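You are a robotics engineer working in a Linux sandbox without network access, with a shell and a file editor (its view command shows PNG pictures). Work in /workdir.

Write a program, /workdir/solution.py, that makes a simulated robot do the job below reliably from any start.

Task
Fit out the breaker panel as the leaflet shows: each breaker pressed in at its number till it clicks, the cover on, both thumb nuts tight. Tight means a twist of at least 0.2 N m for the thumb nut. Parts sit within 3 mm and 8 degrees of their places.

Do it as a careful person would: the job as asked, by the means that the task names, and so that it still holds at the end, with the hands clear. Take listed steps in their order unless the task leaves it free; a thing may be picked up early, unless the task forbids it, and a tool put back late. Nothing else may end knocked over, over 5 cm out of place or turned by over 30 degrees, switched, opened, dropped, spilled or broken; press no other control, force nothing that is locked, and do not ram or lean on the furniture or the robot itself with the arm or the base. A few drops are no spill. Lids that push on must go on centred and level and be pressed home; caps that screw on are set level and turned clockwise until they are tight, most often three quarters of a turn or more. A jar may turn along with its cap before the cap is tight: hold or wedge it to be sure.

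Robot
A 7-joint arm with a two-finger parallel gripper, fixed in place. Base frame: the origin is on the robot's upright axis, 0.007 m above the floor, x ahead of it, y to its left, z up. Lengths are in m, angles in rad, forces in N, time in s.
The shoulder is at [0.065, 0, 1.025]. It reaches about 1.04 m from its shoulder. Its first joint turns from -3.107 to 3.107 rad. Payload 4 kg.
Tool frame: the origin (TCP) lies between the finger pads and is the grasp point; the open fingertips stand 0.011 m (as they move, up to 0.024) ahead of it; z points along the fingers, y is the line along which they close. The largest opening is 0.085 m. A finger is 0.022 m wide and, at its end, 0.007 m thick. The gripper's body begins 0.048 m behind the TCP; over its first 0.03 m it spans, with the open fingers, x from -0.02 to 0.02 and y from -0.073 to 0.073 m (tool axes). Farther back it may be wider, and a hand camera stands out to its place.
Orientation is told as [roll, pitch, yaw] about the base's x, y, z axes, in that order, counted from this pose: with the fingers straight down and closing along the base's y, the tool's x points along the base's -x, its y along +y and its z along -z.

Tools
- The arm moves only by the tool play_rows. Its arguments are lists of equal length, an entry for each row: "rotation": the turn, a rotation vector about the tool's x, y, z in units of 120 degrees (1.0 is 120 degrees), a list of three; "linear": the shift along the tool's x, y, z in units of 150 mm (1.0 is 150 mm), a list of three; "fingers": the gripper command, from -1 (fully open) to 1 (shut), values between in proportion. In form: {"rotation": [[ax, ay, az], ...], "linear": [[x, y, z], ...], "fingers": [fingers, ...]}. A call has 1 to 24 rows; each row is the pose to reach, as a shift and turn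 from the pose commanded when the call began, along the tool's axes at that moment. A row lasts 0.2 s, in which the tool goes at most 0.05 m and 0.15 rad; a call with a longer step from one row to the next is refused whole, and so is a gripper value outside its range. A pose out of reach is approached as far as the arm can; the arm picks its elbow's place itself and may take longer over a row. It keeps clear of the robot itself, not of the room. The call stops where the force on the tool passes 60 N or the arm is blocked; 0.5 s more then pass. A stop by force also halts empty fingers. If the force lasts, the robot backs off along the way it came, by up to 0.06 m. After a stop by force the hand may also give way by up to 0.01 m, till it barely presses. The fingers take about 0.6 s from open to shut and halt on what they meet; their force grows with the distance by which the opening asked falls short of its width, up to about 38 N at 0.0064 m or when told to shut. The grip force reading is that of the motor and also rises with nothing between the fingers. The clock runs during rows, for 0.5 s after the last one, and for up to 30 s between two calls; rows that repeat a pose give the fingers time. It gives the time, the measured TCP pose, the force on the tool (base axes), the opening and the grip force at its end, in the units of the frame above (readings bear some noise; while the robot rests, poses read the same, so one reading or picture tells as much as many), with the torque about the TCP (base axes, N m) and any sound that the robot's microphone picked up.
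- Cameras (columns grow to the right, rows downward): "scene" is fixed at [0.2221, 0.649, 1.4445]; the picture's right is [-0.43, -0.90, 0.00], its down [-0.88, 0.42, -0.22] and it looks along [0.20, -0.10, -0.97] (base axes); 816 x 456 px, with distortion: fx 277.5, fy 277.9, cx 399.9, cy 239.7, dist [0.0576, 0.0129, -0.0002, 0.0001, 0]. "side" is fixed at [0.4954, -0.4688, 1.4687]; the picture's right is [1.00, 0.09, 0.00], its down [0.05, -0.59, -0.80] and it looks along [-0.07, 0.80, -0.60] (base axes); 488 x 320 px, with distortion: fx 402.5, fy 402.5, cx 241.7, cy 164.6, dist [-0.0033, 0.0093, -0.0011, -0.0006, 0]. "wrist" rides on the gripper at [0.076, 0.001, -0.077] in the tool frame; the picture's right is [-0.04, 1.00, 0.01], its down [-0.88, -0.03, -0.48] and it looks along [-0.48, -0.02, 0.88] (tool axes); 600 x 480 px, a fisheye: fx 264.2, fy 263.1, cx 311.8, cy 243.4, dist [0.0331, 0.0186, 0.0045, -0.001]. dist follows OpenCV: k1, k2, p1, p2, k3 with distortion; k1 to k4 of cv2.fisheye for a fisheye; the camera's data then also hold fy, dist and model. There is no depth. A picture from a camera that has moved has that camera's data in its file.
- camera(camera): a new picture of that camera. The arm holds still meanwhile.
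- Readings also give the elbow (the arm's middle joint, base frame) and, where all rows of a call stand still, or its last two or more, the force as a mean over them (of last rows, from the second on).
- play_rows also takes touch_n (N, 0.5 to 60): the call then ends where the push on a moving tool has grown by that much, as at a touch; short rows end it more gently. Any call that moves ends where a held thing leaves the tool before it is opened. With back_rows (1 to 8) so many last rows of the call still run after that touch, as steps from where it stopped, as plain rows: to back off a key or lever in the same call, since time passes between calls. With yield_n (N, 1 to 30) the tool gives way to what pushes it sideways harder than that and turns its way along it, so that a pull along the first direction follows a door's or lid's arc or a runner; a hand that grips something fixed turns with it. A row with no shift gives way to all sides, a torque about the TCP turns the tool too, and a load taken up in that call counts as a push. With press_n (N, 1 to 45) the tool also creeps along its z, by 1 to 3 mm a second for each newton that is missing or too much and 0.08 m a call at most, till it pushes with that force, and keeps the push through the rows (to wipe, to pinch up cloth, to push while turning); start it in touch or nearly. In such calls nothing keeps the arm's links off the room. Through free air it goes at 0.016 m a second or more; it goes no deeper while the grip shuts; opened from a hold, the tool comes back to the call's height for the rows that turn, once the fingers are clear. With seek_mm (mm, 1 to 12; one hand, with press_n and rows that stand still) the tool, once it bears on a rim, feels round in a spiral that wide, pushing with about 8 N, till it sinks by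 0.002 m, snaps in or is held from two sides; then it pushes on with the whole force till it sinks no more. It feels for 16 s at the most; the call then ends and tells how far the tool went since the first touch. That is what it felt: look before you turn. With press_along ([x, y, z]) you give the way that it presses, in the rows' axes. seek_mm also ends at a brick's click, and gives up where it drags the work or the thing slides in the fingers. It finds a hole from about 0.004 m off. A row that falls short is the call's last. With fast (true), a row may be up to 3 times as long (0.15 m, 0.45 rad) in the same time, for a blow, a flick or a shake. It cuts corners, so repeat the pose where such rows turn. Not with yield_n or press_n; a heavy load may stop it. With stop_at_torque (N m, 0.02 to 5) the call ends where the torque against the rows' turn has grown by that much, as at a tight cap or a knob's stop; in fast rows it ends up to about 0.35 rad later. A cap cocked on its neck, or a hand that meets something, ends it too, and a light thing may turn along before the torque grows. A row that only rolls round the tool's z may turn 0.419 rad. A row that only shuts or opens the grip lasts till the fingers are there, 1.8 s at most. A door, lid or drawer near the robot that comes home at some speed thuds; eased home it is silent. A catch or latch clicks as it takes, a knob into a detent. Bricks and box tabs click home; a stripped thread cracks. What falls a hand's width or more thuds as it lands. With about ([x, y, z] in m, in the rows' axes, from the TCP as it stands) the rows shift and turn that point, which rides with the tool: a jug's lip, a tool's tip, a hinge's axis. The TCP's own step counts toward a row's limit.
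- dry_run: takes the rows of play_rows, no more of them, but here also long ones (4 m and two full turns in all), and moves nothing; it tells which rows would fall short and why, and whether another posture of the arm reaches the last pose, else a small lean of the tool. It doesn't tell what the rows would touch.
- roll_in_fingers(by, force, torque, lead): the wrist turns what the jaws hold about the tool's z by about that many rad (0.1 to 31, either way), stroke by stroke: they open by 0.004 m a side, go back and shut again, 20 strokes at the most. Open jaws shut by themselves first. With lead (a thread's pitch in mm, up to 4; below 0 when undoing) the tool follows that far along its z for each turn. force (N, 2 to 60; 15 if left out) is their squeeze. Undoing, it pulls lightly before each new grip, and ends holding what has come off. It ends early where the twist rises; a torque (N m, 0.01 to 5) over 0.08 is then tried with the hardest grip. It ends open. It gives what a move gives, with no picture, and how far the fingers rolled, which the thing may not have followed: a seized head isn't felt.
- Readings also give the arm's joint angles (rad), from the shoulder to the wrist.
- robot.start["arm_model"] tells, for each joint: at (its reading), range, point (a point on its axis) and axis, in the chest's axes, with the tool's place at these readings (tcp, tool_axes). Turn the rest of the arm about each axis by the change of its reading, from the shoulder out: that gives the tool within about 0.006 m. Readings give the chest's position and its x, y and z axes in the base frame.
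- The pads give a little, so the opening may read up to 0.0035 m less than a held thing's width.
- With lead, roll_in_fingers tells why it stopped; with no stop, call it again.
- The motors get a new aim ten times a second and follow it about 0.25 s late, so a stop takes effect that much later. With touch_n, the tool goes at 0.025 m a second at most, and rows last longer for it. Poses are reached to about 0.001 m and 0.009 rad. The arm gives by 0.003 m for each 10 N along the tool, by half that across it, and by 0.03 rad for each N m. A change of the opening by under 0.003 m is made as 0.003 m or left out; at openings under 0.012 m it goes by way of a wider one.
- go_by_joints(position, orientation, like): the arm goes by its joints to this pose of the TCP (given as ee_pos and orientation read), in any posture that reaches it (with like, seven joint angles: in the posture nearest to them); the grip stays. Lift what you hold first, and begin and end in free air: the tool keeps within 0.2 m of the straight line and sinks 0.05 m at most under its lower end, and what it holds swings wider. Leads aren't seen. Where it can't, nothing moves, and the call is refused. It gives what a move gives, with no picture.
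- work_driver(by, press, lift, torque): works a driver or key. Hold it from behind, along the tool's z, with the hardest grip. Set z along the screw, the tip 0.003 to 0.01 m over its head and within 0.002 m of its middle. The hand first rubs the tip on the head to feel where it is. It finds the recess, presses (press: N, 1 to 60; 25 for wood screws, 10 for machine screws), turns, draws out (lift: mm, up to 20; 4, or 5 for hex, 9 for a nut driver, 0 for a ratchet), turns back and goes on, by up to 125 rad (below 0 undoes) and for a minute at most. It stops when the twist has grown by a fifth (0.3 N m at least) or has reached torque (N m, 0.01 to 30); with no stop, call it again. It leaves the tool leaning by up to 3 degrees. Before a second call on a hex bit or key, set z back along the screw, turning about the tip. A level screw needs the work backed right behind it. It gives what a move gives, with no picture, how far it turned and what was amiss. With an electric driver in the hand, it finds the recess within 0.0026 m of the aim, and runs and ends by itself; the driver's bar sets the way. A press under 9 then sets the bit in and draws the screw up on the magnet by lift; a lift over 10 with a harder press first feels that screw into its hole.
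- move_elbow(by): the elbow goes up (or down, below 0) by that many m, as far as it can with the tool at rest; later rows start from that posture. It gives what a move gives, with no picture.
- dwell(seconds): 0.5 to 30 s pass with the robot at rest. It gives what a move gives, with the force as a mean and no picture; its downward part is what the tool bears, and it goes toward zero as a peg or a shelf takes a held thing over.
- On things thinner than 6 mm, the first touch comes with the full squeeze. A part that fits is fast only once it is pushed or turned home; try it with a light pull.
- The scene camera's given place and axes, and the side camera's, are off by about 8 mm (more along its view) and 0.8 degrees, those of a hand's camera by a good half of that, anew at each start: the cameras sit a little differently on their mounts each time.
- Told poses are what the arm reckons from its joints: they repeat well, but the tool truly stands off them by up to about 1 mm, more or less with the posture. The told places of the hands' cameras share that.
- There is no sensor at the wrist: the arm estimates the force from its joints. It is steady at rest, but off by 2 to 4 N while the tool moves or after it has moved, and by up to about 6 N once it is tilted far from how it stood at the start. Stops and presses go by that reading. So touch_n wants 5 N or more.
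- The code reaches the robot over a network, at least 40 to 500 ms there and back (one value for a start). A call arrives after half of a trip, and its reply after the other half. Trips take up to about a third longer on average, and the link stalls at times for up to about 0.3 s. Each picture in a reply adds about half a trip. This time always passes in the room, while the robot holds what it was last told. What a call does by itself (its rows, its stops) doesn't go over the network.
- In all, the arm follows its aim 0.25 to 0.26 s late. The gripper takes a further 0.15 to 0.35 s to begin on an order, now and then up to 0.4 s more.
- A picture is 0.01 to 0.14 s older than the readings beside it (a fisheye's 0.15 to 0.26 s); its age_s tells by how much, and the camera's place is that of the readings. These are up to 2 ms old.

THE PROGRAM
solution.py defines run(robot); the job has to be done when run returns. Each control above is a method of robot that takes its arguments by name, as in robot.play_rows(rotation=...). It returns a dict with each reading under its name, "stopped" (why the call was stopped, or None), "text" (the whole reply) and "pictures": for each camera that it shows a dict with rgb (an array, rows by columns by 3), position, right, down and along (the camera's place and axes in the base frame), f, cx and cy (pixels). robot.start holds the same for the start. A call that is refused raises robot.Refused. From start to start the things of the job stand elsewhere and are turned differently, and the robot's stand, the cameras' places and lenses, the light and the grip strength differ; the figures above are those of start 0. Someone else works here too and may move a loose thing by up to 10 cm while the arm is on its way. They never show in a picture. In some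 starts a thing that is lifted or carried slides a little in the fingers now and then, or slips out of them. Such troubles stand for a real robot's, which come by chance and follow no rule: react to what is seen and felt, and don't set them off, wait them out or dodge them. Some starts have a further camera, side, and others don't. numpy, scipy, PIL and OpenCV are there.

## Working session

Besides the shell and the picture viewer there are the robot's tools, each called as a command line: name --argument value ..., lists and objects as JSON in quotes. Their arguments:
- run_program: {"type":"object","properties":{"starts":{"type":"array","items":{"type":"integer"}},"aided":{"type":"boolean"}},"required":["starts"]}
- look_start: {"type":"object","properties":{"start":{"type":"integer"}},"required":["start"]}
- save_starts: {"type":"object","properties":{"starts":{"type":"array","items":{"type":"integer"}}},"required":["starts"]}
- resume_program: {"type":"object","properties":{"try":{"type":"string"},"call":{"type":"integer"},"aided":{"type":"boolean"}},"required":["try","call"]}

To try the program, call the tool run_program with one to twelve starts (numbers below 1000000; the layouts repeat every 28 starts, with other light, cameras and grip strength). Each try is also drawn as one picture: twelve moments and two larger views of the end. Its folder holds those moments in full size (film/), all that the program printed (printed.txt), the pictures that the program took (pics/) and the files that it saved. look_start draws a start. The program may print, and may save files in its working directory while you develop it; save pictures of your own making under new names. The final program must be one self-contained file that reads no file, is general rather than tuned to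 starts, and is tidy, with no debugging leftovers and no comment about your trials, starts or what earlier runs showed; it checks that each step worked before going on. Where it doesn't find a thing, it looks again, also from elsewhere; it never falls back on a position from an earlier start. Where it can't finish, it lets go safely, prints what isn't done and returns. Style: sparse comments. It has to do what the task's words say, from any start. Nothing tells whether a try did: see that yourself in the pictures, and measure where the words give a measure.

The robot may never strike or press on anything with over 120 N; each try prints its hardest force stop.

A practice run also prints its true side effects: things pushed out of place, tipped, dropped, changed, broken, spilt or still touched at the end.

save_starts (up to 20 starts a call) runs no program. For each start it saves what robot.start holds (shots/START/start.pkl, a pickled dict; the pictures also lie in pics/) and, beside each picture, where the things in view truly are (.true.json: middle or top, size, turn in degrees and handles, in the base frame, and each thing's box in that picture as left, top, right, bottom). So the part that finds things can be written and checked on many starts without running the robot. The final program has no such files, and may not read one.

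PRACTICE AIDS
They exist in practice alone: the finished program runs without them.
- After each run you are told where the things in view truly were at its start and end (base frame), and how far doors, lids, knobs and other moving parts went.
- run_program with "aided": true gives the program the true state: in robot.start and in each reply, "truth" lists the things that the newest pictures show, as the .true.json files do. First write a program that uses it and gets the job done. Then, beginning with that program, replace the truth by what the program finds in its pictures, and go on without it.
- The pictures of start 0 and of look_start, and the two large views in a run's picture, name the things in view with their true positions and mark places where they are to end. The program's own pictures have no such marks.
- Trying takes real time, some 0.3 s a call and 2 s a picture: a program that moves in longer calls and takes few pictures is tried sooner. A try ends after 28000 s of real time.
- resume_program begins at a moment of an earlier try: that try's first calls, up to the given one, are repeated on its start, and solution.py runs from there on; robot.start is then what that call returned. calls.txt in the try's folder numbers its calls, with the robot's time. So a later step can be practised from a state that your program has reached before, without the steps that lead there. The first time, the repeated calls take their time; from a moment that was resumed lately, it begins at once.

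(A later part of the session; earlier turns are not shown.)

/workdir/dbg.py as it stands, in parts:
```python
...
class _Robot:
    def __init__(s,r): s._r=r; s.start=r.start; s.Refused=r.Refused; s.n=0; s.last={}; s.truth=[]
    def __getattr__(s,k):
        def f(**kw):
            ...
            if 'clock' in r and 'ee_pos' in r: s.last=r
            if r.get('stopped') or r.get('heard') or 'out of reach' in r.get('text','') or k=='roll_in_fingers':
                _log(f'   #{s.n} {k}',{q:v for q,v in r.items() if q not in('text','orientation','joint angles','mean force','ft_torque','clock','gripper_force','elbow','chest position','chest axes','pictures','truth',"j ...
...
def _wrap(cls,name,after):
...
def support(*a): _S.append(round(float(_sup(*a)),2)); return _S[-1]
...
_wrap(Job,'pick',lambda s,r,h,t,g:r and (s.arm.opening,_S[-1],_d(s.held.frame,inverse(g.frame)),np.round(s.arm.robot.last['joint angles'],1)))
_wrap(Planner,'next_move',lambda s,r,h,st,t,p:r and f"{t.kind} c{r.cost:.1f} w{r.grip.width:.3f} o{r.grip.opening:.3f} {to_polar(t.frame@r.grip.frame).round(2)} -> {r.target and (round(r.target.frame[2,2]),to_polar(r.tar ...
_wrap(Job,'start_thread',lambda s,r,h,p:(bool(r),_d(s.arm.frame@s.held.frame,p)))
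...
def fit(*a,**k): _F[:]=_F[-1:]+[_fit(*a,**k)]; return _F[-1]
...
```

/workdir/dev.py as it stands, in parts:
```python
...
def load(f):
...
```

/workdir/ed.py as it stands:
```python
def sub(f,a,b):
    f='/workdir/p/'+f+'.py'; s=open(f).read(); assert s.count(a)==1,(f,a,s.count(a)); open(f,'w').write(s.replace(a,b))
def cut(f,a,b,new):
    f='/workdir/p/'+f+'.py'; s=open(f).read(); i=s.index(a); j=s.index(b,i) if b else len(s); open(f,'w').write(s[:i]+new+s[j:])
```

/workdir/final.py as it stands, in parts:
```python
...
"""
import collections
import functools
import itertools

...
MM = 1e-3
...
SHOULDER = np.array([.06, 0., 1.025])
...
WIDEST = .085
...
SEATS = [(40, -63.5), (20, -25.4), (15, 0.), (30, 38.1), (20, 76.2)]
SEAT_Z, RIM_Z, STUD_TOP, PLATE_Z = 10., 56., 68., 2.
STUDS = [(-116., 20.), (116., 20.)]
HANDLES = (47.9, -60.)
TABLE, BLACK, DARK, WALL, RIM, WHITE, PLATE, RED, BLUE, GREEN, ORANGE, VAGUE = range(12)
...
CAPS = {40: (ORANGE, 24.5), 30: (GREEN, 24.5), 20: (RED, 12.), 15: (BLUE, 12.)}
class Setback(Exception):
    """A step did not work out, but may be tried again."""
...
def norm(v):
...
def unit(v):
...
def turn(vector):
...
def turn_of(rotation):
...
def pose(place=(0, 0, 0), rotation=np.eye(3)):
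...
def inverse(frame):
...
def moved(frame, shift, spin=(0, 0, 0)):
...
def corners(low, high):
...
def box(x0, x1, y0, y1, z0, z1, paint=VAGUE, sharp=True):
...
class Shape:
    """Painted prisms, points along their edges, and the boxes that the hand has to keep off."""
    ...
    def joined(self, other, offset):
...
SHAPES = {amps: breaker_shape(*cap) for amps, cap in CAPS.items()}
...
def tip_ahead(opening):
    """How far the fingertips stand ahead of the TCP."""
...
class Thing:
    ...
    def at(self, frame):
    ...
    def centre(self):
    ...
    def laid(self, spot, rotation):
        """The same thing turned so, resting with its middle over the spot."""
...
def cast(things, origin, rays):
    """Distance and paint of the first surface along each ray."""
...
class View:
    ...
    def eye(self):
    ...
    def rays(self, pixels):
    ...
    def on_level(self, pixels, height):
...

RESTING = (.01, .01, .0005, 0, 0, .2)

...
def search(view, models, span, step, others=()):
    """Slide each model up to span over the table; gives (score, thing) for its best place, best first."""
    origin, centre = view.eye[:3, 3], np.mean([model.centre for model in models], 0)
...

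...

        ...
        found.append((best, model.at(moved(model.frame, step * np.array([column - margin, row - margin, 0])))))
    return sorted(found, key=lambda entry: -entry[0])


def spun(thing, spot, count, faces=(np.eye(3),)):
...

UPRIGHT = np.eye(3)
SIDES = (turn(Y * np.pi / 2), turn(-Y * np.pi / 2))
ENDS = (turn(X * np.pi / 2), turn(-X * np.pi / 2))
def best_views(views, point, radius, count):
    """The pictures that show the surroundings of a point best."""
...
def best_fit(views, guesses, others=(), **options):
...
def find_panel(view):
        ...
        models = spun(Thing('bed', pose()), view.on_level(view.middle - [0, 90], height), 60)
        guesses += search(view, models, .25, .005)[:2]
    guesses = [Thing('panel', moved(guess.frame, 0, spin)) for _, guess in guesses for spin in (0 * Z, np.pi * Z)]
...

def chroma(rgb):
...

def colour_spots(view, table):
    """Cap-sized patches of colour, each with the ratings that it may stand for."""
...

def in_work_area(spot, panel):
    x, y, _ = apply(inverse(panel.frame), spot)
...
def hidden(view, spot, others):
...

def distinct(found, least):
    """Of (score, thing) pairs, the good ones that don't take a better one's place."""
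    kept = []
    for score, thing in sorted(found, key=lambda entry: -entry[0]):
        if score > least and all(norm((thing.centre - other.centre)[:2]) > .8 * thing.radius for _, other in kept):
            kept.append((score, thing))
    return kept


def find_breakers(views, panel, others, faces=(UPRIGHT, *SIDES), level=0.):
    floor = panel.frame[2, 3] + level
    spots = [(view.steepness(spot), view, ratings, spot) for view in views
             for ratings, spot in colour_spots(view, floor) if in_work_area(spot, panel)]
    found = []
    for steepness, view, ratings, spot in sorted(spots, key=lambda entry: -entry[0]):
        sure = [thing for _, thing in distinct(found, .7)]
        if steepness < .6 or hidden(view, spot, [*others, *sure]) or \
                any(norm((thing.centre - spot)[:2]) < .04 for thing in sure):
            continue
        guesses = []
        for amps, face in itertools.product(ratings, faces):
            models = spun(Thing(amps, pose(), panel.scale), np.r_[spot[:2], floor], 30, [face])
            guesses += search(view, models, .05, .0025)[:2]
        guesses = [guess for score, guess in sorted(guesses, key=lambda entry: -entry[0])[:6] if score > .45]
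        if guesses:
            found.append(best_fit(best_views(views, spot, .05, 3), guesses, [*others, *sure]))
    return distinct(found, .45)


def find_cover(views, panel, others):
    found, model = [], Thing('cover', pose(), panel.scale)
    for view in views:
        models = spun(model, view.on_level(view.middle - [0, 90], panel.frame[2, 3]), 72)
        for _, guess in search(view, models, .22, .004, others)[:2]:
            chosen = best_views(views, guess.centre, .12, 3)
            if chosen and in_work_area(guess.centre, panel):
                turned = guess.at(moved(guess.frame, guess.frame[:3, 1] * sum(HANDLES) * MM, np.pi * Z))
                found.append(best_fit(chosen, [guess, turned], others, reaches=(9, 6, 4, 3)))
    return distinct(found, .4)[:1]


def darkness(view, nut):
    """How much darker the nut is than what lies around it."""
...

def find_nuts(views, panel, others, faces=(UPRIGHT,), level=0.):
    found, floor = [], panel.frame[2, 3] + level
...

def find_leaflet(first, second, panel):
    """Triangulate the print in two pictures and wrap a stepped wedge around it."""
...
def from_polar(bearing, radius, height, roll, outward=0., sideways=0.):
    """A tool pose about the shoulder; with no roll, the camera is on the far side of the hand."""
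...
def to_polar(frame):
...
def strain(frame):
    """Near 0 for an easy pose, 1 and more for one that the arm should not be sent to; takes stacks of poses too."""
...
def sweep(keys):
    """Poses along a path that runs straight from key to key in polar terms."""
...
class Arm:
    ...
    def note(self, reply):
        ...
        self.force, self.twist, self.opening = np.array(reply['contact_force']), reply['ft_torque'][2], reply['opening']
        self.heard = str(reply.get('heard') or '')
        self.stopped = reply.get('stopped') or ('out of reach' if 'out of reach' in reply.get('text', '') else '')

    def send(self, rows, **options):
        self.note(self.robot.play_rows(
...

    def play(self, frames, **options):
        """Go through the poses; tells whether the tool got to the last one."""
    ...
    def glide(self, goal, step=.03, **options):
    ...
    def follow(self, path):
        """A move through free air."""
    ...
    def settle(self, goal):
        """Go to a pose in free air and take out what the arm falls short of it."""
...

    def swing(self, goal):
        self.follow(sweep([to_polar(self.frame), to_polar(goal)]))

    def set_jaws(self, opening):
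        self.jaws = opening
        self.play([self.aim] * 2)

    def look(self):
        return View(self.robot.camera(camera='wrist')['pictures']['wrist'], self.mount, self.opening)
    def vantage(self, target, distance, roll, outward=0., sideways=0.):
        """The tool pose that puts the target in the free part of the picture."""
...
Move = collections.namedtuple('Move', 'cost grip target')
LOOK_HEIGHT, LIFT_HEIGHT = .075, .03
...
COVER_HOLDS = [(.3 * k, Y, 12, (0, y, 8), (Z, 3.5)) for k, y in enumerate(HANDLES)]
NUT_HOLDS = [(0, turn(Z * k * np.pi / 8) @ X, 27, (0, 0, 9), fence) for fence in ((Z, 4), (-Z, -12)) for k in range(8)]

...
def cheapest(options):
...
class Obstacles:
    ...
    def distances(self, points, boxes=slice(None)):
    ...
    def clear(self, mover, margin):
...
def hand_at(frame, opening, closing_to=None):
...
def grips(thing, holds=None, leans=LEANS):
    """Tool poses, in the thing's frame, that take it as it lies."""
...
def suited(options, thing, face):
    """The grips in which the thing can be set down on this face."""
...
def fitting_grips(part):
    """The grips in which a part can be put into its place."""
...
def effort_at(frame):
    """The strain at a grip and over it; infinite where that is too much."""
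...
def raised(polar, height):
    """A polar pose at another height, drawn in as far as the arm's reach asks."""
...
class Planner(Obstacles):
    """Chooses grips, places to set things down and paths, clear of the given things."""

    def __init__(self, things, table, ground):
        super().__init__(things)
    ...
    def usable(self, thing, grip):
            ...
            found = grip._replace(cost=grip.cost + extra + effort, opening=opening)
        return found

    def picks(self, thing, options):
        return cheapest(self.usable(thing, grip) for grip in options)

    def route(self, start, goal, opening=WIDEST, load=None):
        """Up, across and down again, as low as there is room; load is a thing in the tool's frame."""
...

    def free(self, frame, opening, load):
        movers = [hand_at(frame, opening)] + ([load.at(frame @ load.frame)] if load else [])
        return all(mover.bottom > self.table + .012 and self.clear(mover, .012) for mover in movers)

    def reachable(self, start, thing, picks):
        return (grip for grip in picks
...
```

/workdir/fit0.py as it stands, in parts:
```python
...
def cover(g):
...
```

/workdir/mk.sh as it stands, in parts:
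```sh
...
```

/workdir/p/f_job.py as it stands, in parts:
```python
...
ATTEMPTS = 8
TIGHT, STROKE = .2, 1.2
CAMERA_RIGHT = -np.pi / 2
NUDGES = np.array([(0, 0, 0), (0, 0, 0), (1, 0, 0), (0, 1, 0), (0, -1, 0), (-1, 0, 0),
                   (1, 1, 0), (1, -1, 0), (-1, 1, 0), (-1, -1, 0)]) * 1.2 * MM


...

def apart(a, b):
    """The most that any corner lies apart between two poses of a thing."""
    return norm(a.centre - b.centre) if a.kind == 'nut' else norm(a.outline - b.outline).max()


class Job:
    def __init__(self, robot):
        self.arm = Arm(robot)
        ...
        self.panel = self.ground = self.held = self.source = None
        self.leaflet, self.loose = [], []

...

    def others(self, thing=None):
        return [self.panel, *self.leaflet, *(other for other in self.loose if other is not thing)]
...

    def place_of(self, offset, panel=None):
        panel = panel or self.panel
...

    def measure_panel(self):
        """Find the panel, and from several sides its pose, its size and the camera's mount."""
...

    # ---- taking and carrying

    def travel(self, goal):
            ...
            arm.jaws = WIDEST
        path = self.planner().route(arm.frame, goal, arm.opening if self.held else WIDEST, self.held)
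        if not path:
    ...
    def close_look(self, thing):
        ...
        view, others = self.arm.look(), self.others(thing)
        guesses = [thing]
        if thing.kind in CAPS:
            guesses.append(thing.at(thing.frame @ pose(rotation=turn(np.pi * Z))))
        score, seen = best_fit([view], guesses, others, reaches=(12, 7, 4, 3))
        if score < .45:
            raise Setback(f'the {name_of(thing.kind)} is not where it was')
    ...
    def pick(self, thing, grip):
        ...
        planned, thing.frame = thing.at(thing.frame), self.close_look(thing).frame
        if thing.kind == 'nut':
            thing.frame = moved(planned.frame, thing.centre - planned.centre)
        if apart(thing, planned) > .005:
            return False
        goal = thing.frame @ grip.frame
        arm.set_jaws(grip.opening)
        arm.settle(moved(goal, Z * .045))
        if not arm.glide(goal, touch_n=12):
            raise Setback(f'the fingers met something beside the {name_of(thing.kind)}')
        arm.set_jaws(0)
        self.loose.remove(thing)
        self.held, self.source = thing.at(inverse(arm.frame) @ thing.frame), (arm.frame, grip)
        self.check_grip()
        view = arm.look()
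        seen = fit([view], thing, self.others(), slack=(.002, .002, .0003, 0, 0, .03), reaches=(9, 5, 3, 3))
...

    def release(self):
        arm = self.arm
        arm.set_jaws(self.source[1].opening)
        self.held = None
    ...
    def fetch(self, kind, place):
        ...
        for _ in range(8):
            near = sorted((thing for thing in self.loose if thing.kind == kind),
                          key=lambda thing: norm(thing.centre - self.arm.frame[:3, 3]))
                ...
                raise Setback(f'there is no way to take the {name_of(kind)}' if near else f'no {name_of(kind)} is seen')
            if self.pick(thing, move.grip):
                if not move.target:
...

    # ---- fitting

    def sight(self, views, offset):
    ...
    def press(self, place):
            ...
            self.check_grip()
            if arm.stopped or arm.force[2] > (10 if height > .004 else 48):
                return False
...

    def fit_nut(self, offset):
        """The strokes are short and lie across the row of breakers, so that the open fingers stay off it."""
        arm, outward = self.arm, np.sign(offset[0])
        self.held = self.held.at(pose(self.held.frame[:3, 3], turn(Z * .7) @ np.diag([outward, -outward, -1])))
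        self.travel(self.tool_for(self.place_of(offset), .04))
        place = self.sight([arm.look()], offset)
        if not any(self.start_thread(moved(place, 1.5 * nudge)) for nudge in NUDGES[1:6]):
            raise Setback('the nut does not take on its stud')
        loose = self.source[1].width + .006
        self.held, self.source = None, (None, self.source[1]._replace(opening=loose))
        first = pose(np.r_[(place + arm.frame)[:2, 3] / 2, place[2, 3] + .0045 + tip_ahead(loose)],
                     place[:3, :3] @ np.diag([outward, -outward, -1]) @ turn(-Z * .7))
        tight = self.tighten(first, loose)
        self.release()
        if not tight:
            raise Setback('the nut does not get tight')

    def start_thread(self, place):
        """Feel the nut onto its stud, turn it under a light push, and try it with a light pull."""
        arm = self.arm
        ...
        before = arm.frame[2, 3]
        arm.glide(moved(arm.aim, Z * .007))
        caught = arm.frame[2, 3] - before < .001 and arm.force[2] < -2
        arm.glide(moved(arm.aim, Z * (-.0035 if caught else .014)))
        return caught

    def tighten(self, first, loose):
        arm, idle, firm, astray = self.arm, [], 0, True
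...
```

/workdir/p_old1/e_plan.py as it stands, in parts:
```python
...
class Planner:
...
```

```bash
cd /workdir && python - <<'E'
from ed import *
# ---- vision
sub('b_vision','''gives (score, thing) for its best place, best first."""''','''gives (score, thing) for its best place."""''')
sub('b_vision',"    return sorted(found, key=lambda entry: -entry[0])\n",'''    return found


def ranked(found):
    return sorted(found, key=lambda entry: -entry[0])
''')
sub('b_vision',"RESTING = (.01, .01, .0005, 0, 0, .2)","RESTING, TUMBLED = (.01, .01, .0005, 0, 0, .2), (.02, .02, .02, .3, .3, .3)")
sub('c_find',"guesses += search(view, models, .25, .005)[:2]","guesses += ranked(search(view, models, .25, .005))[:2]")
sub('c_find',"UPRIGHT = np.eye(3)\n","SURE = .68\nUPRIGHT, OVERTURNED = np.eye(3), turn(X * np.pi)\n")
cut('c_find',"def colour_spots","def in_work_area",'''def colour_spots(view, table, others):
    """Cap-sized patches of colour that the other things don't explain, each with the ratings that it may stand for."""
    rgb = cv2.GaussianBlur(view.rgb, (0, 0), 1.)
    red, blue = chroma(rgb)
    light = rgb.sum(2) * view.clear
    red -= np.median(red[light >= np.percentile(light, 85)])
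    masks = {(20, 40): red > .26, (30,): (red < -.27) & (blue < -.1), (15,): (blue > .18) & (blue - red > .42)}
    for ratings, mask in masks.items():
        mask = mask * view.clear
        mask[mask > 0] = cast(others, view.eye[:3, 3], view.rays(np.argwhere(mask)[:, ::-1]))[1] < RED
        mask = cv2.morphologyEx(cv2.morphologyEx(mask, cv2.MORPH_OPEN, np.ones((3, 3))), cv2.MORPH_CLOSE, np.ones((7, 7)))
        _, _, stats, middles = cv2.connectedComponentsWithStats(mask)
        for area, middle in zip(stats[1:, cv2.CC_STAT_AREA], middles[1:]):
            spot = view.on_level(middle, table + .035)
            if 1.2e-4 < area * (norm(spot - view.eye[:3, 3]) / view.focal[0]) ** 2 < 6e-3:
                yield ratings, spot


''')
cut('c_find',"def distinct","def darkness",'''def distinct(found, least):
    """Of (score, thing) pairs, the good ones that don't take a better one's place."""
    kept = []
    for score, thing in ranked(found):
        if score > least and all(norm(thing.centre - other.centre) > .7 * min(thing.radius, other.radius)
                                 for _, other in kept):
            kept.append((score, thing))
    return kept


def find_breakers(views, panel, others, wanted):
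    table, found = panel.frame[2, 3], []
    spots = [(view.steepness(spot), view, wanted.intersection(ratings), spot) for view in views
             for ratings, spot in colour_spots(view, table, others) if in_work_area(spot, panel)]
    for steepness, view, ratings, spot in ranked(spots):
        sure = [thing for _, thing in distinct(found, SURE)]
        if steepness < .6 or hidden(view, spot, [*others, *sure]) or \\
                any(norm((thing.centre - spot)[:2]) < .04 for thing in sure):
            continue
        guesses = []
        for amps, face in itertools.product(ratings, (UPRIGHT, *SIDES)):
            models = spun(Thing(amps, pose(), panel.scale), np.r_[spot[:2], table], 30, [face])
            guesses += ranked(search(view, models, .05, .0025))[:2]
        guesses = [guess for score, guess in ranked(guesses)[:6] if score > .45]
        if guesses:
            found.append(best_fit(best_views(views, spot, .05, 3) or [view], guesses, [*others, *sure]))
    return distinct(found, .45)


def find_cover(views, panel, others):
    found, model = [], Thing('cover', pose(), panel.scale)
    for view in views:
        models = spun(model, view.on_level(view.middle - [0, 90], panel.frame[2, 3]), 72)
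        for _, guess in ranked(search(view, models, .22, .004, others))[:2]:
            chosen = best_views(views, guess.centre, .12, 3)
            if chosen and in_work_area(guess.centre, panel) and not hidden(chosen[0], guess.frame[:3, 3], others):
                turned = guess.at(moved(guess.frame, guess.frame[:3, 1] * sum(HANDLES) * MM, np.pi * Z))
                found.append(best_fit(chosen, [guess, turned], others, reaches=(9, 6, 4, 3)))
    return distinct(found, .45)[:1]


''')
cut('c_find',"def find_nuts","def find_leaflet",'''def find_nuts(views, panel, others, fallen=False):
    """Nuts that stand on the table; fallen ones may also lie on their side, and on the cover."""
    found, model = [], Thing('nut', pose(), panel.scale)
    for view, level in itertools.product(views, (0, RIM_Z + PLATE_Z)[:1 + fallen]):
        floor = panel.world(Z * level * MM)[2]
        size = .009 * view.focal[0] / (view.eye[2, 3] - floor)
        grey = np.log(view.rgb.mean(2) + 8)
        dip = cv2.GaussianBlur(grey, (0, 0), 2 * size) - cv2.GaussianBlur(grey, (0, 0), .6 * size)
        peaks = (dip == cv2.dilate(dip, np.ones((15, 15)))) & (dip > .15) & (view.clear > 0)
        for spot in view.on_level(np.argwhere(peaks)[:, ::-1], floor + .01):
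            chosen = [other for other in best_views(views, spot, .02, 4) if not hidden(other, spot, others)]
            if not chosen or not in_work_area(spot, panel) or hidden(view, spot, others) or \\
                    level and norm(spot - panel.centre) > panel.radius:
                continue
            spot = np.r_[spot[:2], floor]
            guesses = [model.laid(spot, UPRIGHT)] + spun(model, spot, 10, SIDES[:fallen])
            score, nut = best_fit(chosen, guesses, others, slack=(.01, .01, .005 if level else .0005, 0, 0, .3))
            if np.median([darkness(other, nut) for other in chosen]) > .3:
                found.append((score, nut))
    return distinct(found, .55)


def tumbled(thing, anchor, point, ups, count):
    """The thing with each of these directions up, turned all ways round, its anchor at the point."""
    faces = [Rotation.align_vectors([Z], [up])[0].as_matrix() for up in ups]
    return [model.at(moved(model.frame, point - model.world(anchor))) for model in spun(thing, point, count, faces)]


def find_fallen_breaker(views, panel, others, amps, spot):
    """A breaker near the spot that may lie any way up and on other things; it is found by its cap."""
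    grid = spot + np.array(list(itertools.product(*[np.arange(-.18, .18, .006)] * 2, np.arange(0, .15, .006))))
    votes = np.zeros((len(views), len(grid)))
    for vote, view in zip(votes, views):
        for ratings, point in colour_spots(view, spot[2], others):
            off = norm(np.cross(grid - point, unit(point - view.eye[:3, 3])))
            vote[:] = np.maximum(vote, (amps in ratings) * np.exp(-(off / .02) ** 2))
    best = votes.sum(0).argmax()
    if votes[:, best].sum() < 1.3:
        return []
    ups = [up for up in itertools.product(range(-2, 3), repeat=3) if np.abs(up).max() == 2]
    models = tumbled(Thing(amps, pose(), panel.scale), Z * .055, grid[best], ups, 20)
    scores = [search(views[k], models, .012, .003, others) for k in np.argsort(-votes[:, best])[:3]]
    guesses = ranked((sum(score for score, _ in entries), entries[0][1]) for entries in zip(*scores))
    return distinct([best_fit(views, [guess for _, guess in guesses[:20]], others, slack=TUMBLED,
                              reaches=(14, 10, 7, 4, 3))], .45)


def find_fallen_cover(views, panel, others, spot):
    """The cover near the spot, where it may lie on other things or lean on them."""
    ups = [Z] + [turn(Z * k * np.pi / 4) @ (Z + tilt * X) for k in range(8) for tilt in (.3, .65)]
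    guesses = []
    for height in (.015, .045, .075):
        models = tumbled(Thing('cover', pose(), panel.scale), 0 * Z, spot + Z * height, ups, 40)
        guesses += ranked(search(views[0], models, .13, .006, others))[:5]
    guesses = [guess.at(guess.frame @ pose(Y * k * sum(HANDLES) * MM, turn(Z * k * np.pi)))
               for _, guess in guesses for k in (0, 1)]
    return distinct([best_fit(views, guesses, others, slack=TUMBLED, reaches=(20, 14, 10, 7, 4, 3))], .45)


''')
# ---- arm
cut('d_arm',"    def send(","    def play(",'''    def orders(self, rows):
        return dict(rotation=[(turn_of(row[:3, :3]) / np.radians(120)).tolist() for row in rows],
                    linear=[(row[:3, 3] / .15).tolist() for row in rows],
                    fingers=[float(np.clip(1 - 2 * self.jaws / WIDEST, -1, 1))] * len(rows))

    def allows(self, path):
        rows, stride = [inverse(self.aim) @ frame for frame in path], len(path) // 24 + 1
        try:
            return not any('fall short' in self.robot.dry_run(**self.orders(rows[k::stride]))['text']
                           for k in range(stride))
        except self.robot.Refused:
            return False

    def send(self, rows, **options):
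        self.note(self.robot.play_rows(**self.orders(rows), **options))
        self.aim = self.frame if self.stopped else self.aim @ rows[-1]
        if 'left the tool' in self.stopped:
            raise Setback('the part slipped out of the fingers')
        return not self.stopped

''')
cut('d_arm',"    def swing(","    def set_jaws",'''    def swing(self, goal):
        """Go towards a pose high over the table, as far as the arm can."""
        here, self.aim = to_polar(self.frame), self.frame
        here[3] += 2 * np.pi * round((self.wrist_angle - here[3]) / (2 * np.pi))
        if not self.play(sweep([here, to_polar(goal)]) + [goal]) and self.stopped != 'out of reach':
            raise Setback(f'the arm stopped on its way: {self.stopped}')

''')
sub('d_arm',"        self.heard = str(reply.get('heard') or '')","        self.heard, self.wrist_angle = str(reply.get('heard') or ''), reply['joint angles'][6]")
# ---- planner
cut('e_plan',"    def __init__(self, things, table, ground)","    def picks(",'''    def __init__(self, things, arm, table, ground, misses):
        """ground is an outline that surely lies on the table; misses are the tool poses of grips that went wrong."""
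        super().__init__(things)
        self.arm, self.table, self.ground, self.misses = arm, table, ground, misses

    def usable(self, thing, grip):
        """The grip with its opening and full cost for the thing as it lies, or None."""
        frame, found = thing.frame @ grip.frame, None
        cost = grip.cost + effort_at(frame) + .5 * sum(np.abs(frame - miss).max() < .03 for miss in self.misses)
        for extra, spare, margin in ((.9, .009, .0015), (.3, .014, .004), (0, .022, .008)) if cost < np.inf else ():
            opening = min(WIDEST, grip.width + spare)
            hand = hand_at(frame, opening, grip.width)
            if hand.bottom < self.table + .0015 or not self.clear(hand, margin):
                break
            found = grip._replace(cost=cost + extra, opening=opening)
        return found

''')
cut('e_plan',"    def route(","    def free(",'''    def ways(self, start, goal, opening=WIDEST, load=None):
        """Paths that go up, across and down again, as low as there is room; load is a thing in the tool's frame."""
        a, b = to_polar(start), to_polar(goal)
        ends = [b + [0, 0, 0, wind, 0, 0] for wind in (0, 2 * np.pi, -2 * np.pi) if abs(b[3] + wind - a[3]) < 6.2]
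        for via_middle, end in itertools.product((False, True), ends):
            for height in np.clip(a[2], b[2], b[2] + .05) + np.array([0, .025, .05, .08, .12, .17, .22]):
                keys = [raised(a, max(a[2], height)), raised(end, height)]
                if via_middle:
                    keys[1:1] = [np.r_[key[0], np.clip(key[1], .46, .56), key[2:4], 0, 0] for key in keys]
                across = [from_polar(*keys[0])] + sweep(keys)
                if strain(np.array(across)).max() < max(1.1, strain(start) + .1) and \\
                        all(self.free(frame, opening, load) for frame in across):
                    yield sweep([a, *keys, end])
                    break

    def route(self, goal, opening=WIDEST, load=None):
        return next(filter(self.arm.allows, self.ways(self.arm.frame, goal, opening, load)), None)

''')
cut('e_plan',"    def reachable(",None,'''    def approaches(self, thing, grip):
        return self.ways(self.arm.frame, moved(thing.frame @ grip.frame, Z * LOOK_HEIGHT))

    def feasible(self, thing, grip, target=None):
        """Whether the arm can get to the grip, and on from there to the target."""
        start, carries = thing.frame @ grip.frame, [[]]
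        if target:
            end = target.frame @ grip.frame
            carries = [path + [end] for path in self.ways(moved(start, Z * LIFT_HEIGHT), moved(end, Z * LIFT_HEIGHT),
                                                          grip.width, thing.at(inverse(grip.frame)))]
        return any(self.arm.allows(approach + [start] + carry)
                   for approach in self.approaches(thing, grip) for carry in carries)

    def spots(self, thing, keep_off):
        """Places on the table, with a cost that favours near and roomy ones."""
        shifts = np.array(list(itertools.product(*[np.arange(-.6, .61, .02)] * 2, [0])))
        points = np.r_[thing.centre[:2], self.table] + shifts
        room = self.distances(points).min(0) - thing.radius
        if keep_off:
            room[Obstacles(keep_off).distances(points + Z * .04).min(0) < thing.radius + .04] = -1
        costs, found = 3 * norm(shifts) + 12 * np.maximum(0, .04 - room), []
        for k in np.argsort(costs):
            if len(found) < 14 and room[k] > -.4 * thing.radius and .33 < norm(points[k, :2] - SHOULDER[:2]) < .8 and \\
                    cv2.pointPolygonTest(self.ground, points[k, :2].tolist(), True) > .03 and \\
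                    all(norm(points[k] - spot) > .05 for _, spot in found):
                found.append((costs[k], points[k]))
        return found

    def transfers(self, thing, picks, spots, face, next_grips, onward):
        """Moves that set the thing down on this face where one of the next grips can take it, about cheapest first.

        onward gives the cheapest way on from a target and its usable next grips, or None.
        """
        picks = suited(picks, thing, face)[:10]
        if not (picks and spots and next_grips):
            return
        costs, targets = zip(*((cost + .15 * norm(turn_of(target.frame[:3, :3] @ thing.frame[:3, :3].T)), target)
                               for cost, spot in spots for target in spun(thing, spot, 16, [face])))
        frames = np.array([target.frame for target in targets])[:, None]
        now, later = (effort_at(frames @ [grip.frame for grip in options]) + [grip.cost for grip in options]
                      for options in (picks, next_grips))
        hopes = (now.T + costs + later.min(1)).T

        @functools.cache
        def way_on(k):
            options = self.clear(targets[k], .012) and self.picks(targets[k], next_grips)
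            return options and onward(targets[k], options)

        found = []
        for k, j in zip(*np.unravel_index(np.argsort(hopes, None), hopes.shape)):
            while found and (found[0].cost < hopes[k, j] + .1 or len(found) > 40):
                yield found.pop(0)
            if hopes[k, j] == np.inf or way_on.cache_info().currsize > 80:
                break
            placed = self.usable(targets[k], picks[j])
            if placed and way_on(k):
                grip = placed._replace(opening=min(placed.opening, picks[j].opening))
                found = cheapest(found + [Move(costs[k] + placed.cost + way_on(k).cost, grip, targets[k])])
        yield from found

    def regrip(self, thing, place, keep_off=()):
        """Stand the thing up where it can be taken for fitting, or else lay it where it can be stood up."""
        def stand_up(thing, picks, spots):
            return self.transfers(thing, picks, spots, UPRIGHT, fitting, lambda _, options: options[0])

        def stand_up_there(target, options):
            return next(stand_up(target, options, [(.5, np.r_[target.centre[:2], self.table])]), None)

        def first_feasible(moves):
            tries = collections.Counter()
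            for move in moves:
                tries[id(move.grip.frame)] += 1
                if tries[id(move.grip.frame)] in (1, 4, 12) and self.feasible(thing, move.grip, move.target):
                    return move
            return None

        fitting, spots = fitting_grips(thing.at(place)), self.spots(thing, keep_off)
        picks = [grip for grip in self.picks(thing, grips(thing))
                 if self.free(moved(thing.frame @ grip.frame, Z * LOOK_HEIGHT), WIDEST, None, .004)]
        moves = cheapest([first_feasible(stand_up(thing, picks, spots))])
        for faces, enough in ((SIDES, 2.7), (ENDS, 6)) if thing.kind != 'cover' else ():
            for face in faces if not moves or moves[0].cost > enough else ():
                next_grips = cheapest(suited(grips(thing.laid(0 * Z, face)), thing, UPRIGHT))[:24]
                options = self.transfers(thing, picks, spots, face, next_grips, stand_up_there)
                moves = cheapest(moves + [first_feasible(options)])
        return moves[0] if moves else None

    def next_move(self, thing, place):
        """Take the thing for fitting if that can be done as it lies."""
        def rolling(grip):
            end = 0 if thing.kind == 'nut' else to_polar(place @ grip.frame)[3]
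            return grip._replace(cost=grip.cost + .1 * abs(to_polar(thing.frame @ grip.frame)[3] - end))

        for grip in self.picks(thing, map(rolling, fitting_grips(thing.at(place)))) if thing.frame[2, 2] > .7 else ():
            if self.feasible(thing, grip):
                return Move(grip.cost, grip, None)
        return self.regrip(thing, place)


''')
sub('e_plan',"def free(self, frame, opening, load):","def free(self, frame, opening, load, margin=.012):")
sub('e_plan',"mover.bottom > self.table + .012 and self.clear(mover, .012)","mover.bottom > self.table + margin and self.clear(mover, margin)")
# ---- job
sub('f_job',"CAMERA_RIGHT = -np.pi / 2\n","""CAMERA_RIGHT = -np.pi / 2
ARCS = [(.58, CAMERA_RIGHT, np.linspace(-.7, 1., 6)), (.5, -CAMERA_RIGHT, np.linspace(.7, -1., 6)),
        (.64, 0, np.linspace(-.85, .85, 6))]
""")
sub('f_job',"self.leaflet, self.loose = [], []","self.leaflet, self.loose, self.misses = [], [], []")
cut('f_job',"    def others(","    def place_of",'''    def others(self, *without):
        return [self.panel, *self.leaflet, *(thing for thing in self.loose if thing not in without)]

    def planner(self, *without):
        return Planner(self.others(*without), self.arm, self.table, self.ground, self.misses)

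''')
cut('f_job',"    def measure_panel","    # ---- taking",'''    def viewpoint(self, target, distance, quarter_turns, outward, sideways):
        choices = [self.arm.vantage(target, distance, quarter_turns * np.pi / 2, outward + more, sideways)
                   for more in np.arange(0, 1, .08)]
        return min(choices, key=lambda frame: max(.5, strain(frame)))

    def measure_panel(self):
        """Find the panel and the leaflet, and from several sides the panel's pose and size and the camera's mount."""
        arm = self.arm
        start = to_polar(arm.frame)[0]
        for radius, step in itertools.product((.48, .58), (0, 1, 2, -1, -2)):
            views = [self.look_from(from_polar(start + step * np.copysign(.5, .3 - start), radius, 1.07, CAMERA_RIGHT))]
            panel = find_panel(views[0])
            if not panel:
                continue
            views += [self.look_from(self.viewpoint(panel.centre, .24, *angles)) for angles in (
                (-1, -.3, 0), (-1, .1, .45), (-1, 0, 0), (-1, .1, -.45), (0, .1, -.45), (0, .1, .45), (1, -.3, 0), (1, .15, 0))]
            views += [self.look_from(self.viewpoint(panel.centre, .38, 1, 0, 0)), *self.look_at_leaflet(panel, .12)]
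            panel = fit(views, panel, slack=(.02, .02, .03, 0, 0, .1), reaches=(20, 14, 9, 6, 4, 3, 3), calibrate=True)
            if support(views, panel) > .5:
                leaflet = find_leaflet(*views[-2:], panel) or find_leaflet(*self.look_at_leaflet(panel, .07), panel)
                self.panel, self.leaflet = panel, [leaflet] if leaflet else []
                return
            arm.mount.frame = arm.mount.told
        raise Setback('the panel was not found')

    def look_at_leaflet(self, panel, beyond):
        bearing, radius, height = to_polar(pose(panel.frame[:3, 3]))[:3]
        return [self.look_from(from_polar(bearing + side, radius + beyond, height + .33, 0, .3)) for side in (-.04, .04)]

    def look_around(self, spot, distance):
        views = []
        for angles in ((0, 0, 0), (-1, 0, .4), (-1, .45, 0), (0, .1, -.45), (1, 0, -.3), (1, -.4, 0)):
            goal, planner = self.viewpoint(spot + Z * .04, distance, *angles), self.planner()
            path = planner.free(goal, WIDEST, None) and planner.route(goal)
            if path:
                self.arm.follow(path)
                views.append(self.arm.look())
        self.rise()
        return views

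    def survey(self, *places):
        """Find the parts that are still to be fitted; look closer and from more sides as long as any is in doubt."""
        found, views, bearing = [], [], to_polar(pose(self.panel.centre))[0]
        for radius, roll, offsets in ARCS:
            views += [self.look_from(from_polar(bearing + offset, radius, self.table + .31, roll, 1.5 * (radius - .5)))
                      for offset in offsets]
            self.find(found, views)
            sure = [thing for _, thing in distinct(found, SURE)]
            for place in [*places, *(thing.centre for thing in self.loose if thing not in sure)]:
                missing = self.missing(found)
                if missing:
                    spot = np.r_[place[:2], self.table]
                    self.find(found, self.look_around(spot, .34 if 'cover' in missing else .25) or views, spot)
            if len(self.loose) == len(self.steps):
                break
            places = [self.panel.centre][:len(views) == len(offsets)]
        if self.ground is None:
            feet = np.concatenate([thing.outline for thing in self.others()])
            self.ground = cv2.convexHull(feet[:, :2].astype(np.float32))

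    def best_of(self, found, least):
        wanted, things = collections.Counter(kind for kind, _ in self.steps), [thing for _, thing in distinct(found, least)]
        return [thing for kind in wanted for thing in [thing for thing in things if thing.kind == kind][:wanted[kind]]]

    def missing(self, found):
        return set(collections.Counter(kind for kind, _ in self.steps)
                   - collections.Counter(thing.kind for thing in self.best_of(found, SURE)))

    def find(self, found, views, spot=None):
        """Add to the (score, thing) pairs what the views show of the missing parts; near the spot they may have fallen."""
        def add(kinds, finder, *more):
            if self.missing(found) & kinds:
                found.extend(finder(views, self.panel, [self.panel, *self.leaflet, *self.best_of(found, SURE)], *more))

        add(set(CAPS), find_breakers, self.missing(found))
        add({'cover'}, find_cover)
        if spot is not None:
            for amps in CAPS:
                add({amps}, find_fallen_breaker, amps, spot)
            add({'cover'}, find_fallen_cover, spot)
        add({'nut'}, find_nuts, spot is not None)
        self.loose = self.best_of(found, .5)

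''')
sub('f_job',"path = self.planner().route(arm.frame, goal,","path = self.planner().route(goal,")
cut('f_job',"        guesses = [thing]\n","        if score < .45",'''        score, seen = best_fit([view], [thing], others, reaches=(12, 7, 4, 3))
        if thing.kind != 'cover':
            twin = pose(Z * .0158 * thing.scale, OVERTURNED) if thing.kind == 'nut' else pose(rotation=turn(Z * np.pi))
            rival = best_fit([view], [seen.at(seen.frame @ twin)], others)
            score, seen = rival if rival[0] > score + .1 * (thing.kind == 'nut') else (score, seen)
''')
cut('f_job',"        if thing.kind == 'nut':\n            thing.frame","        arm.set_jaws(0)",'''        if apart(thing, planned) > .005:
            return False
        if thing.kind == 'nut' and abs(thing.frame[2, 2]) > .9:
            thing.frame = moved(planned.frame, thing.centre - planned.centre)
        goal = thing.frame @ grip.frame
        entry = goal @ pose(-Z * .005)
        self.misses.append(goal)
        arm.set_jaws(grip.opening)
        arm.settle(moved(entry, Z * .04))
        if not arm.play([entry, goal], touch_n=12):
            raise Setback(f'the fingers met something beside the {name_of(thing.kind)}')
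''')
cut('f_job',"def apart(","class Job",'''def apart(a, b):
    """The most that any corner, or end of a nut's axis, lies apart between two poses of a thing."""
    points = corners(a.shape.low, a.shape.high) * (Z if a.kind == 'nut' else 1)
    return norm(a.world(points) - b.world(points)).max()


''')
cut('f_job',"            near = sorted(","            if self.pick(thing","            thing, move = self.plan(kind, place)\n")
sub('f_job',"    # ---- fitting\n",'''    def plan(self, kind, place):
        """The next move of a part of this kind, or of one that is in its way."""
        def nearest(things, point):
            return sorted(things, key=lambda thing: norm(thing.centre - point))

        parts = nearest((thing for thing in self.loose if thing.kind == kind), self.arm.frame[:3, 3])
        parts.sort(key=lambda part: norm(part.centre - self.panel.centre) > self.panel.radius)
        for part in parts:
            move = self.planner(part).next_move(part, place)
            if move:
                return part, move
        for count, part in itertools.product((2, 3, 4), parts):
            crowd = nearest(self.loose, part.centre)[:count]
            wish = self.planner(*crowd).next_move(part, place)
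            hand = wish and hand_at(part.frame @ wish.grip.frame, WIDEST)
            for other in crowd[:0:-1] if wish else ():
                move = self.planner(other).regrip(other, place, [hand, other])
                if move:
                    return other, move
        raise Setback(f'there is no way to take the {name_of(kind)}' if parts else f'no {name_of(kind)} is seen')

    # ---- fitting
''')
sub('f_job',"if arm.stopped or arm.force[2] > (10 if height > .004 else 48):","if arm.stopped or arm.force[2] > (10 if height > .004 else 48) or norm(arm.force[:2]) > 25:")
cut('f_job',"    def fit_nut","    def start_thread",'''    def fit_nut(self, offset):
        """The strokes are short and lie across the row of breakers, so that the open fingers stay off it."""
        arm, place = self.arm, self.place_of(offset)
        across = np.diag([np.sign(offset[0]), -np.sign(offset[0]), -1]) @ turn(-Z * .7)
        width = NUT_WIDTH * MM * self.panel.scale
        grip = pose(Z * (.0045 + tip_ahead(width)), across)
        if self.held:
            self.held = self.held.at(pose(self.held.frame[:3, 3], across.T))
        self.travel(moved(place @ grip, Z * .045))
        place = self.sight([arm.look()], offset)
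        if self.held:
            if not any(self.start_thread(moved(place, 1.5 * nudge)) for nudge in NUDGES[1:6]):
                raise Setback('the nut does not take on its stud')
            place[:2, 3] = (place + arm.frame @ self.held.frame)[:2, 3] / 2
        self.held = None
        self.tighten(place @ grip, width)
        self.release(width + .006)

''')
sub('f_job',"Z * .007))\n        caught = arm.frame[2, 3] - before < .001 and arm.force[2] < -2\n        arm.glide(moved(arm.aim, Z * (-.0035 if","Z * .008))\n        caught = arm.frame[2, 3] - before < .0012\n        arm.glide(moved(arm.aim, Z * (-.0045 if")
cut('f_job',"    def tighten",None,'''    def tighten(self, first, width):
        arm, idle, firm, astray = self.arm, [], 0, True
        for _ in range(50):
            if astray:
                arm.set_jaws(width + .006)
                arm.settle(first)
            else:
                arm.roll(width + .006, -STROKE)
            idle.append(arm.twist)
            astray = not arm.roll(0, STROKE, .21, stop_at_torque=.4) or arm.twist - np.median(idle) > 1.4 * TIGHT
            if abs(arm.opening - width) > .004:
                break
            if astray:
                twists = []
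                for _ in range(5):
                    arm.roll(0, .05)
                    twists.append(arm.twist - np.median(idle))
                firm += np.mean(twists) > 1.4 * TIGHT
                if np.mean(twists) > 2.2 * TIGHT or firm == 3:
                    return
        self.release(width + .006)
        raise Setback('the nut does not get tight')

    def fit_next(self):
        kind, offset = self.steps[0]
        place = self.place_of(offset)
        there = [thing for thing in self.loose if thing.kind == kind
                 and apart(thing, thing.at(place)) < {'nut': .009, 'cover': .003}.get(kind, 0)]
        if there:
            self.loose.remove(there[0])
        else:
            self.fetch(kind, place)
        if self.held or kind == 'nut':
            {'cover': self.fit_cover, 'nut': self.fit_nut}.get(kind, self.fit_breaker)(offset)
        self.panel.shape = self.panel.shape.joined(SHAPES[kind], offset)
        del self.steps[0]

    # ---- the whole

    def rise(self):
        arm, here = self.arm, to_polar(self.arm.frame)
        arm.aim = arm.frame
        arm.play(sweep([here, raised(here, max(here[2], self.table + .16))]))
        arm.jaws, goal = WIDEST, from_polar(here[0], .5, self.table + .31, np.clip(here[3], -2, 2))
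        arm.play(self.planner().route(goal) or sweep([to_polar(arm.frame), to_polar(goal)]))

    def put_back(self):
        """Set what is still held down where it was taken from."""
        arm, (home, _) = self.arm, self.source
        arm.set_jaws(0)
        if arm.opening > .005:
            arm.glide(moved(arm.aim, Z * .02), .01)
            arm.play(self.planner().route(moved(home, Z * LIFT_HEIGHT), arm.opening, self.held) or [arm.aim])
            arm.glide(moved(arm.aim, Z * (home - arm.aim)[2, 3]), .005, touch_n=6)
            self.release(min(WIDEST, arm.opening + .012))

    def clear_hand(self):
        """Empty the hand and raise it; gives the place where it was let go."""
        if self.held:
            with contextlib.suppress(Setback):
                self.put_back()
        self.held, place = None, self.arm.frame[:3, 3]
        self.rise()
        return place

    def run(self):
        self.measure_panel()
        self.survey()
        setbacks = 0
        while self.steps and setbacks < ATTEMPTS:
            try:
                if setbacks:
                    self.survey(self.clear_hand())
                self.fit_next()
                setbacks = 0
            except Setback as trouble:
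                print(f'Trying again: {trouble}.')
                setbacks += 1
        self.clear_hand()


def run(robot):
    job = Job(robot)
    try:
        job.run()
    except (Setback, robot.Refused) as trouble:
        print(f'Giving up: {trouble}.')
    print('Not done: ' + ', '.join(name_of(kind) for kind, _ in job.steps) if job.steps else 'The panel is fitted out.')
''')
sub('f_job','''    def release(self):
        arm = self.arm
        arm.set_jaws(self.source[1].opening)''','''    def release(self, opening=None):
        arm = self.arm
        arm.set_jaws(opening or self.source[1].opening)''')
sub('a_head',"import collections\n","import collections\nimport contextlib\n")
sub('a_head',"SEAT_Z, RIM_Z, STUD_TOP, PLATE_Z = 10., 56., 68., 2.","SEAT_Z, RIM_Z, STUD_TOP, PLATE_Z, NUT_WIDTH = 10., 56., 68., 2., 26.6")
sub('e_plan',"NUT_HOLDS = [(0, turn(Z * k * np.pi / 8) @ X, 27, (0, 0, 9), fence) for","NUT_HOLDS = [(0, turn(Z * k * np.pi / 8) @ X, NUT_WIDTH, (0, 0, 9), fence)\n             for")
s=open('dbg.py').read()
i=s.index("_wrap(Planner,'next_move'"); j=s.index('\n',i)
s=s[:i]+'''def _p(s,r,h,*a):
    t,r=r; return f"{t.kind} c{r.cost:.1f} w{r.grip.width:.3f} o{r.grip.opening:.3f} {to_polar(t.frame@r.grip.frame).round(2)} -> {r.target and (round(r.target.frame[2,2]),to_polar(r.target.frame@r.grip.frame).round(2))}"
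_wrap(Job,'plan',_p)
_wrap(Arm,'allows',lambda s,r,h,p:None if r else to_polar(p[-1]).round(2))
_wrap(Job,'find',lambda s,r,h,f,v,*a:(len(v),[(t.kind,c) for c,t in distinct(f,.4)]))'''+s[j:]
s=s.replace("if r.get('stopped') or","if k!='dry_run' and r.get('stopped') or")
open('dbg.py','w').write(s)
E
cat > t5.py <<'E'
from dv import *
def world(f):
    W=[]
    for k,f,sc,parts in pickle.load(open(f,'rb')):
        W.append(Thing(k,f,sc,Shape([box(l[0]/MM,h[0]/MM,l[1]/MM,h[1]/MM,l[2]/MM,h[2]/MM) for l,h in parts]) if k=='leaflet' else None))
    return W
class A:
    allows=lambda s,p:True
def job_of(W):
    j=Job.__new__(Job); j.arm=A(); P=j.panel=W[0]; j.leaflet=[t for t in W if t.kind=='leaflet']; j.loose=[t for t in W[1:] if t.kind!='leaflet']; j.misses=[]
    j.ground=cv2.convexHull(np.concatenate([t.outline for t in W])[:,:2].astype(np.float32)); return j
def simk(j,amps,x):
    P=j.panel; j.arm.frame=from_polar(*to_polar(P.frame)[:2],j.table+.2,-1.57); t0=time.time(); o=f'{amps}'
    for k in range(6):
        try: t,p=j.plan(amps,P.frame@pose([x*MM,0,.01]))
        except Setback: o+=' FAIL'; break
        if not p.target: o+=f' F{p.cost:.1f}'; j.loose.remove(t); break
        o+=f" {'' if t.kind==amps else t.kind}{'U' if p[2].frame[2,2]>.9 else 'S'}{p[0]:.1f}"; j.loose.remove(t); j.loose.append(p.target); j.arm.frame=moved(p.target.frame@p.grip.frame,Z*.075)
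    return o+(f' ({time.time()-t0:.0f}s)' if time.time()-t0>3 else '')
def sim(s):
    j=job_of(world(s))
    print(s[-18:],' | '.join(simk(j,*e) for e in SEATS+[('cover',0),('nut',0),('nut',0)]),flush=True)
if __name__=='__main__':
    for s in sys.argv[1:]: sim(s)
E
sh mk.sh; time python t5.py v/w{13,19,24,34}.pkl runs/016*4[057]/world.pkl
```

```text
v/w13.pkl 40 S1.5 U0.7 F0.6 | 20 S2.7 U0.7 F0.1 | 15 U0.9 F0.3 | 30 U1.1 F0.0 | 20 U0.5 F0.3 | cover F0.2 | nut F0.4 | nut F0.2
v/w19.pkl 40 S3.0 U1.1 F0.5 | 20 S2.0 U0.7 F0.1 | 15 U0.9 F0.0 | 30 S2.3 U0.5 F0.0 | 20 U0.6 F0.0 | cover F0.1 | nut F0.6 | nut F0.5
v/w24.pkl 40 S1.6 U1.0 F0.6 | 20 U2.2 F0.2 | 15 U0.7 F0.5 | 30 S2.4 U0.6 F0.0 | 20 U2.2 F0.4 | cover F0.4 | nut F0.6 | nut F0.6
v/w34.pkl 40 S3.7 U2.4 F0.4 | 20 U2.0 F0.4 | 15 S1.8 U1.1 F0.0 | 30 U1.1 F0.3 | 20 F0.7 | cover F1.0 | nut F0.5 | nut F0.0
_start40/world.pkl 40 30S6.3 S5.7 U1.2 F0.1 | 20 S1.4 U0.8 F0.3 | 15 S1.5 U0.6 F0.0 | 30 U1.4 F0.0 | 20 S2.2 U0.5 F0.2 | cover F0.3 | nut F0.3 | nut F0.1
_start45/world.pkl 40 U0.9 F0.4 | 20 S2.0 U0.5 F0.3 | 15 F0.7 | 30 S2.8 U0.5 F0.0 | 20 U0.6 F0.0 | cover F0.3 | nut F0.6 | nut F0.6
_start47/world.pkl 40 FAIL | 20 S2.0 U0.7 F0.1 | 15 U0.9 F0.0 | 30 S2.3 U0.5 F0.0 | 20 U0.6 F0.0 | cover F0.1 | nut F0.6 | nut F0.5
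real	0m19.002s
user	0m18.:00s
sys	0m0.200s
```

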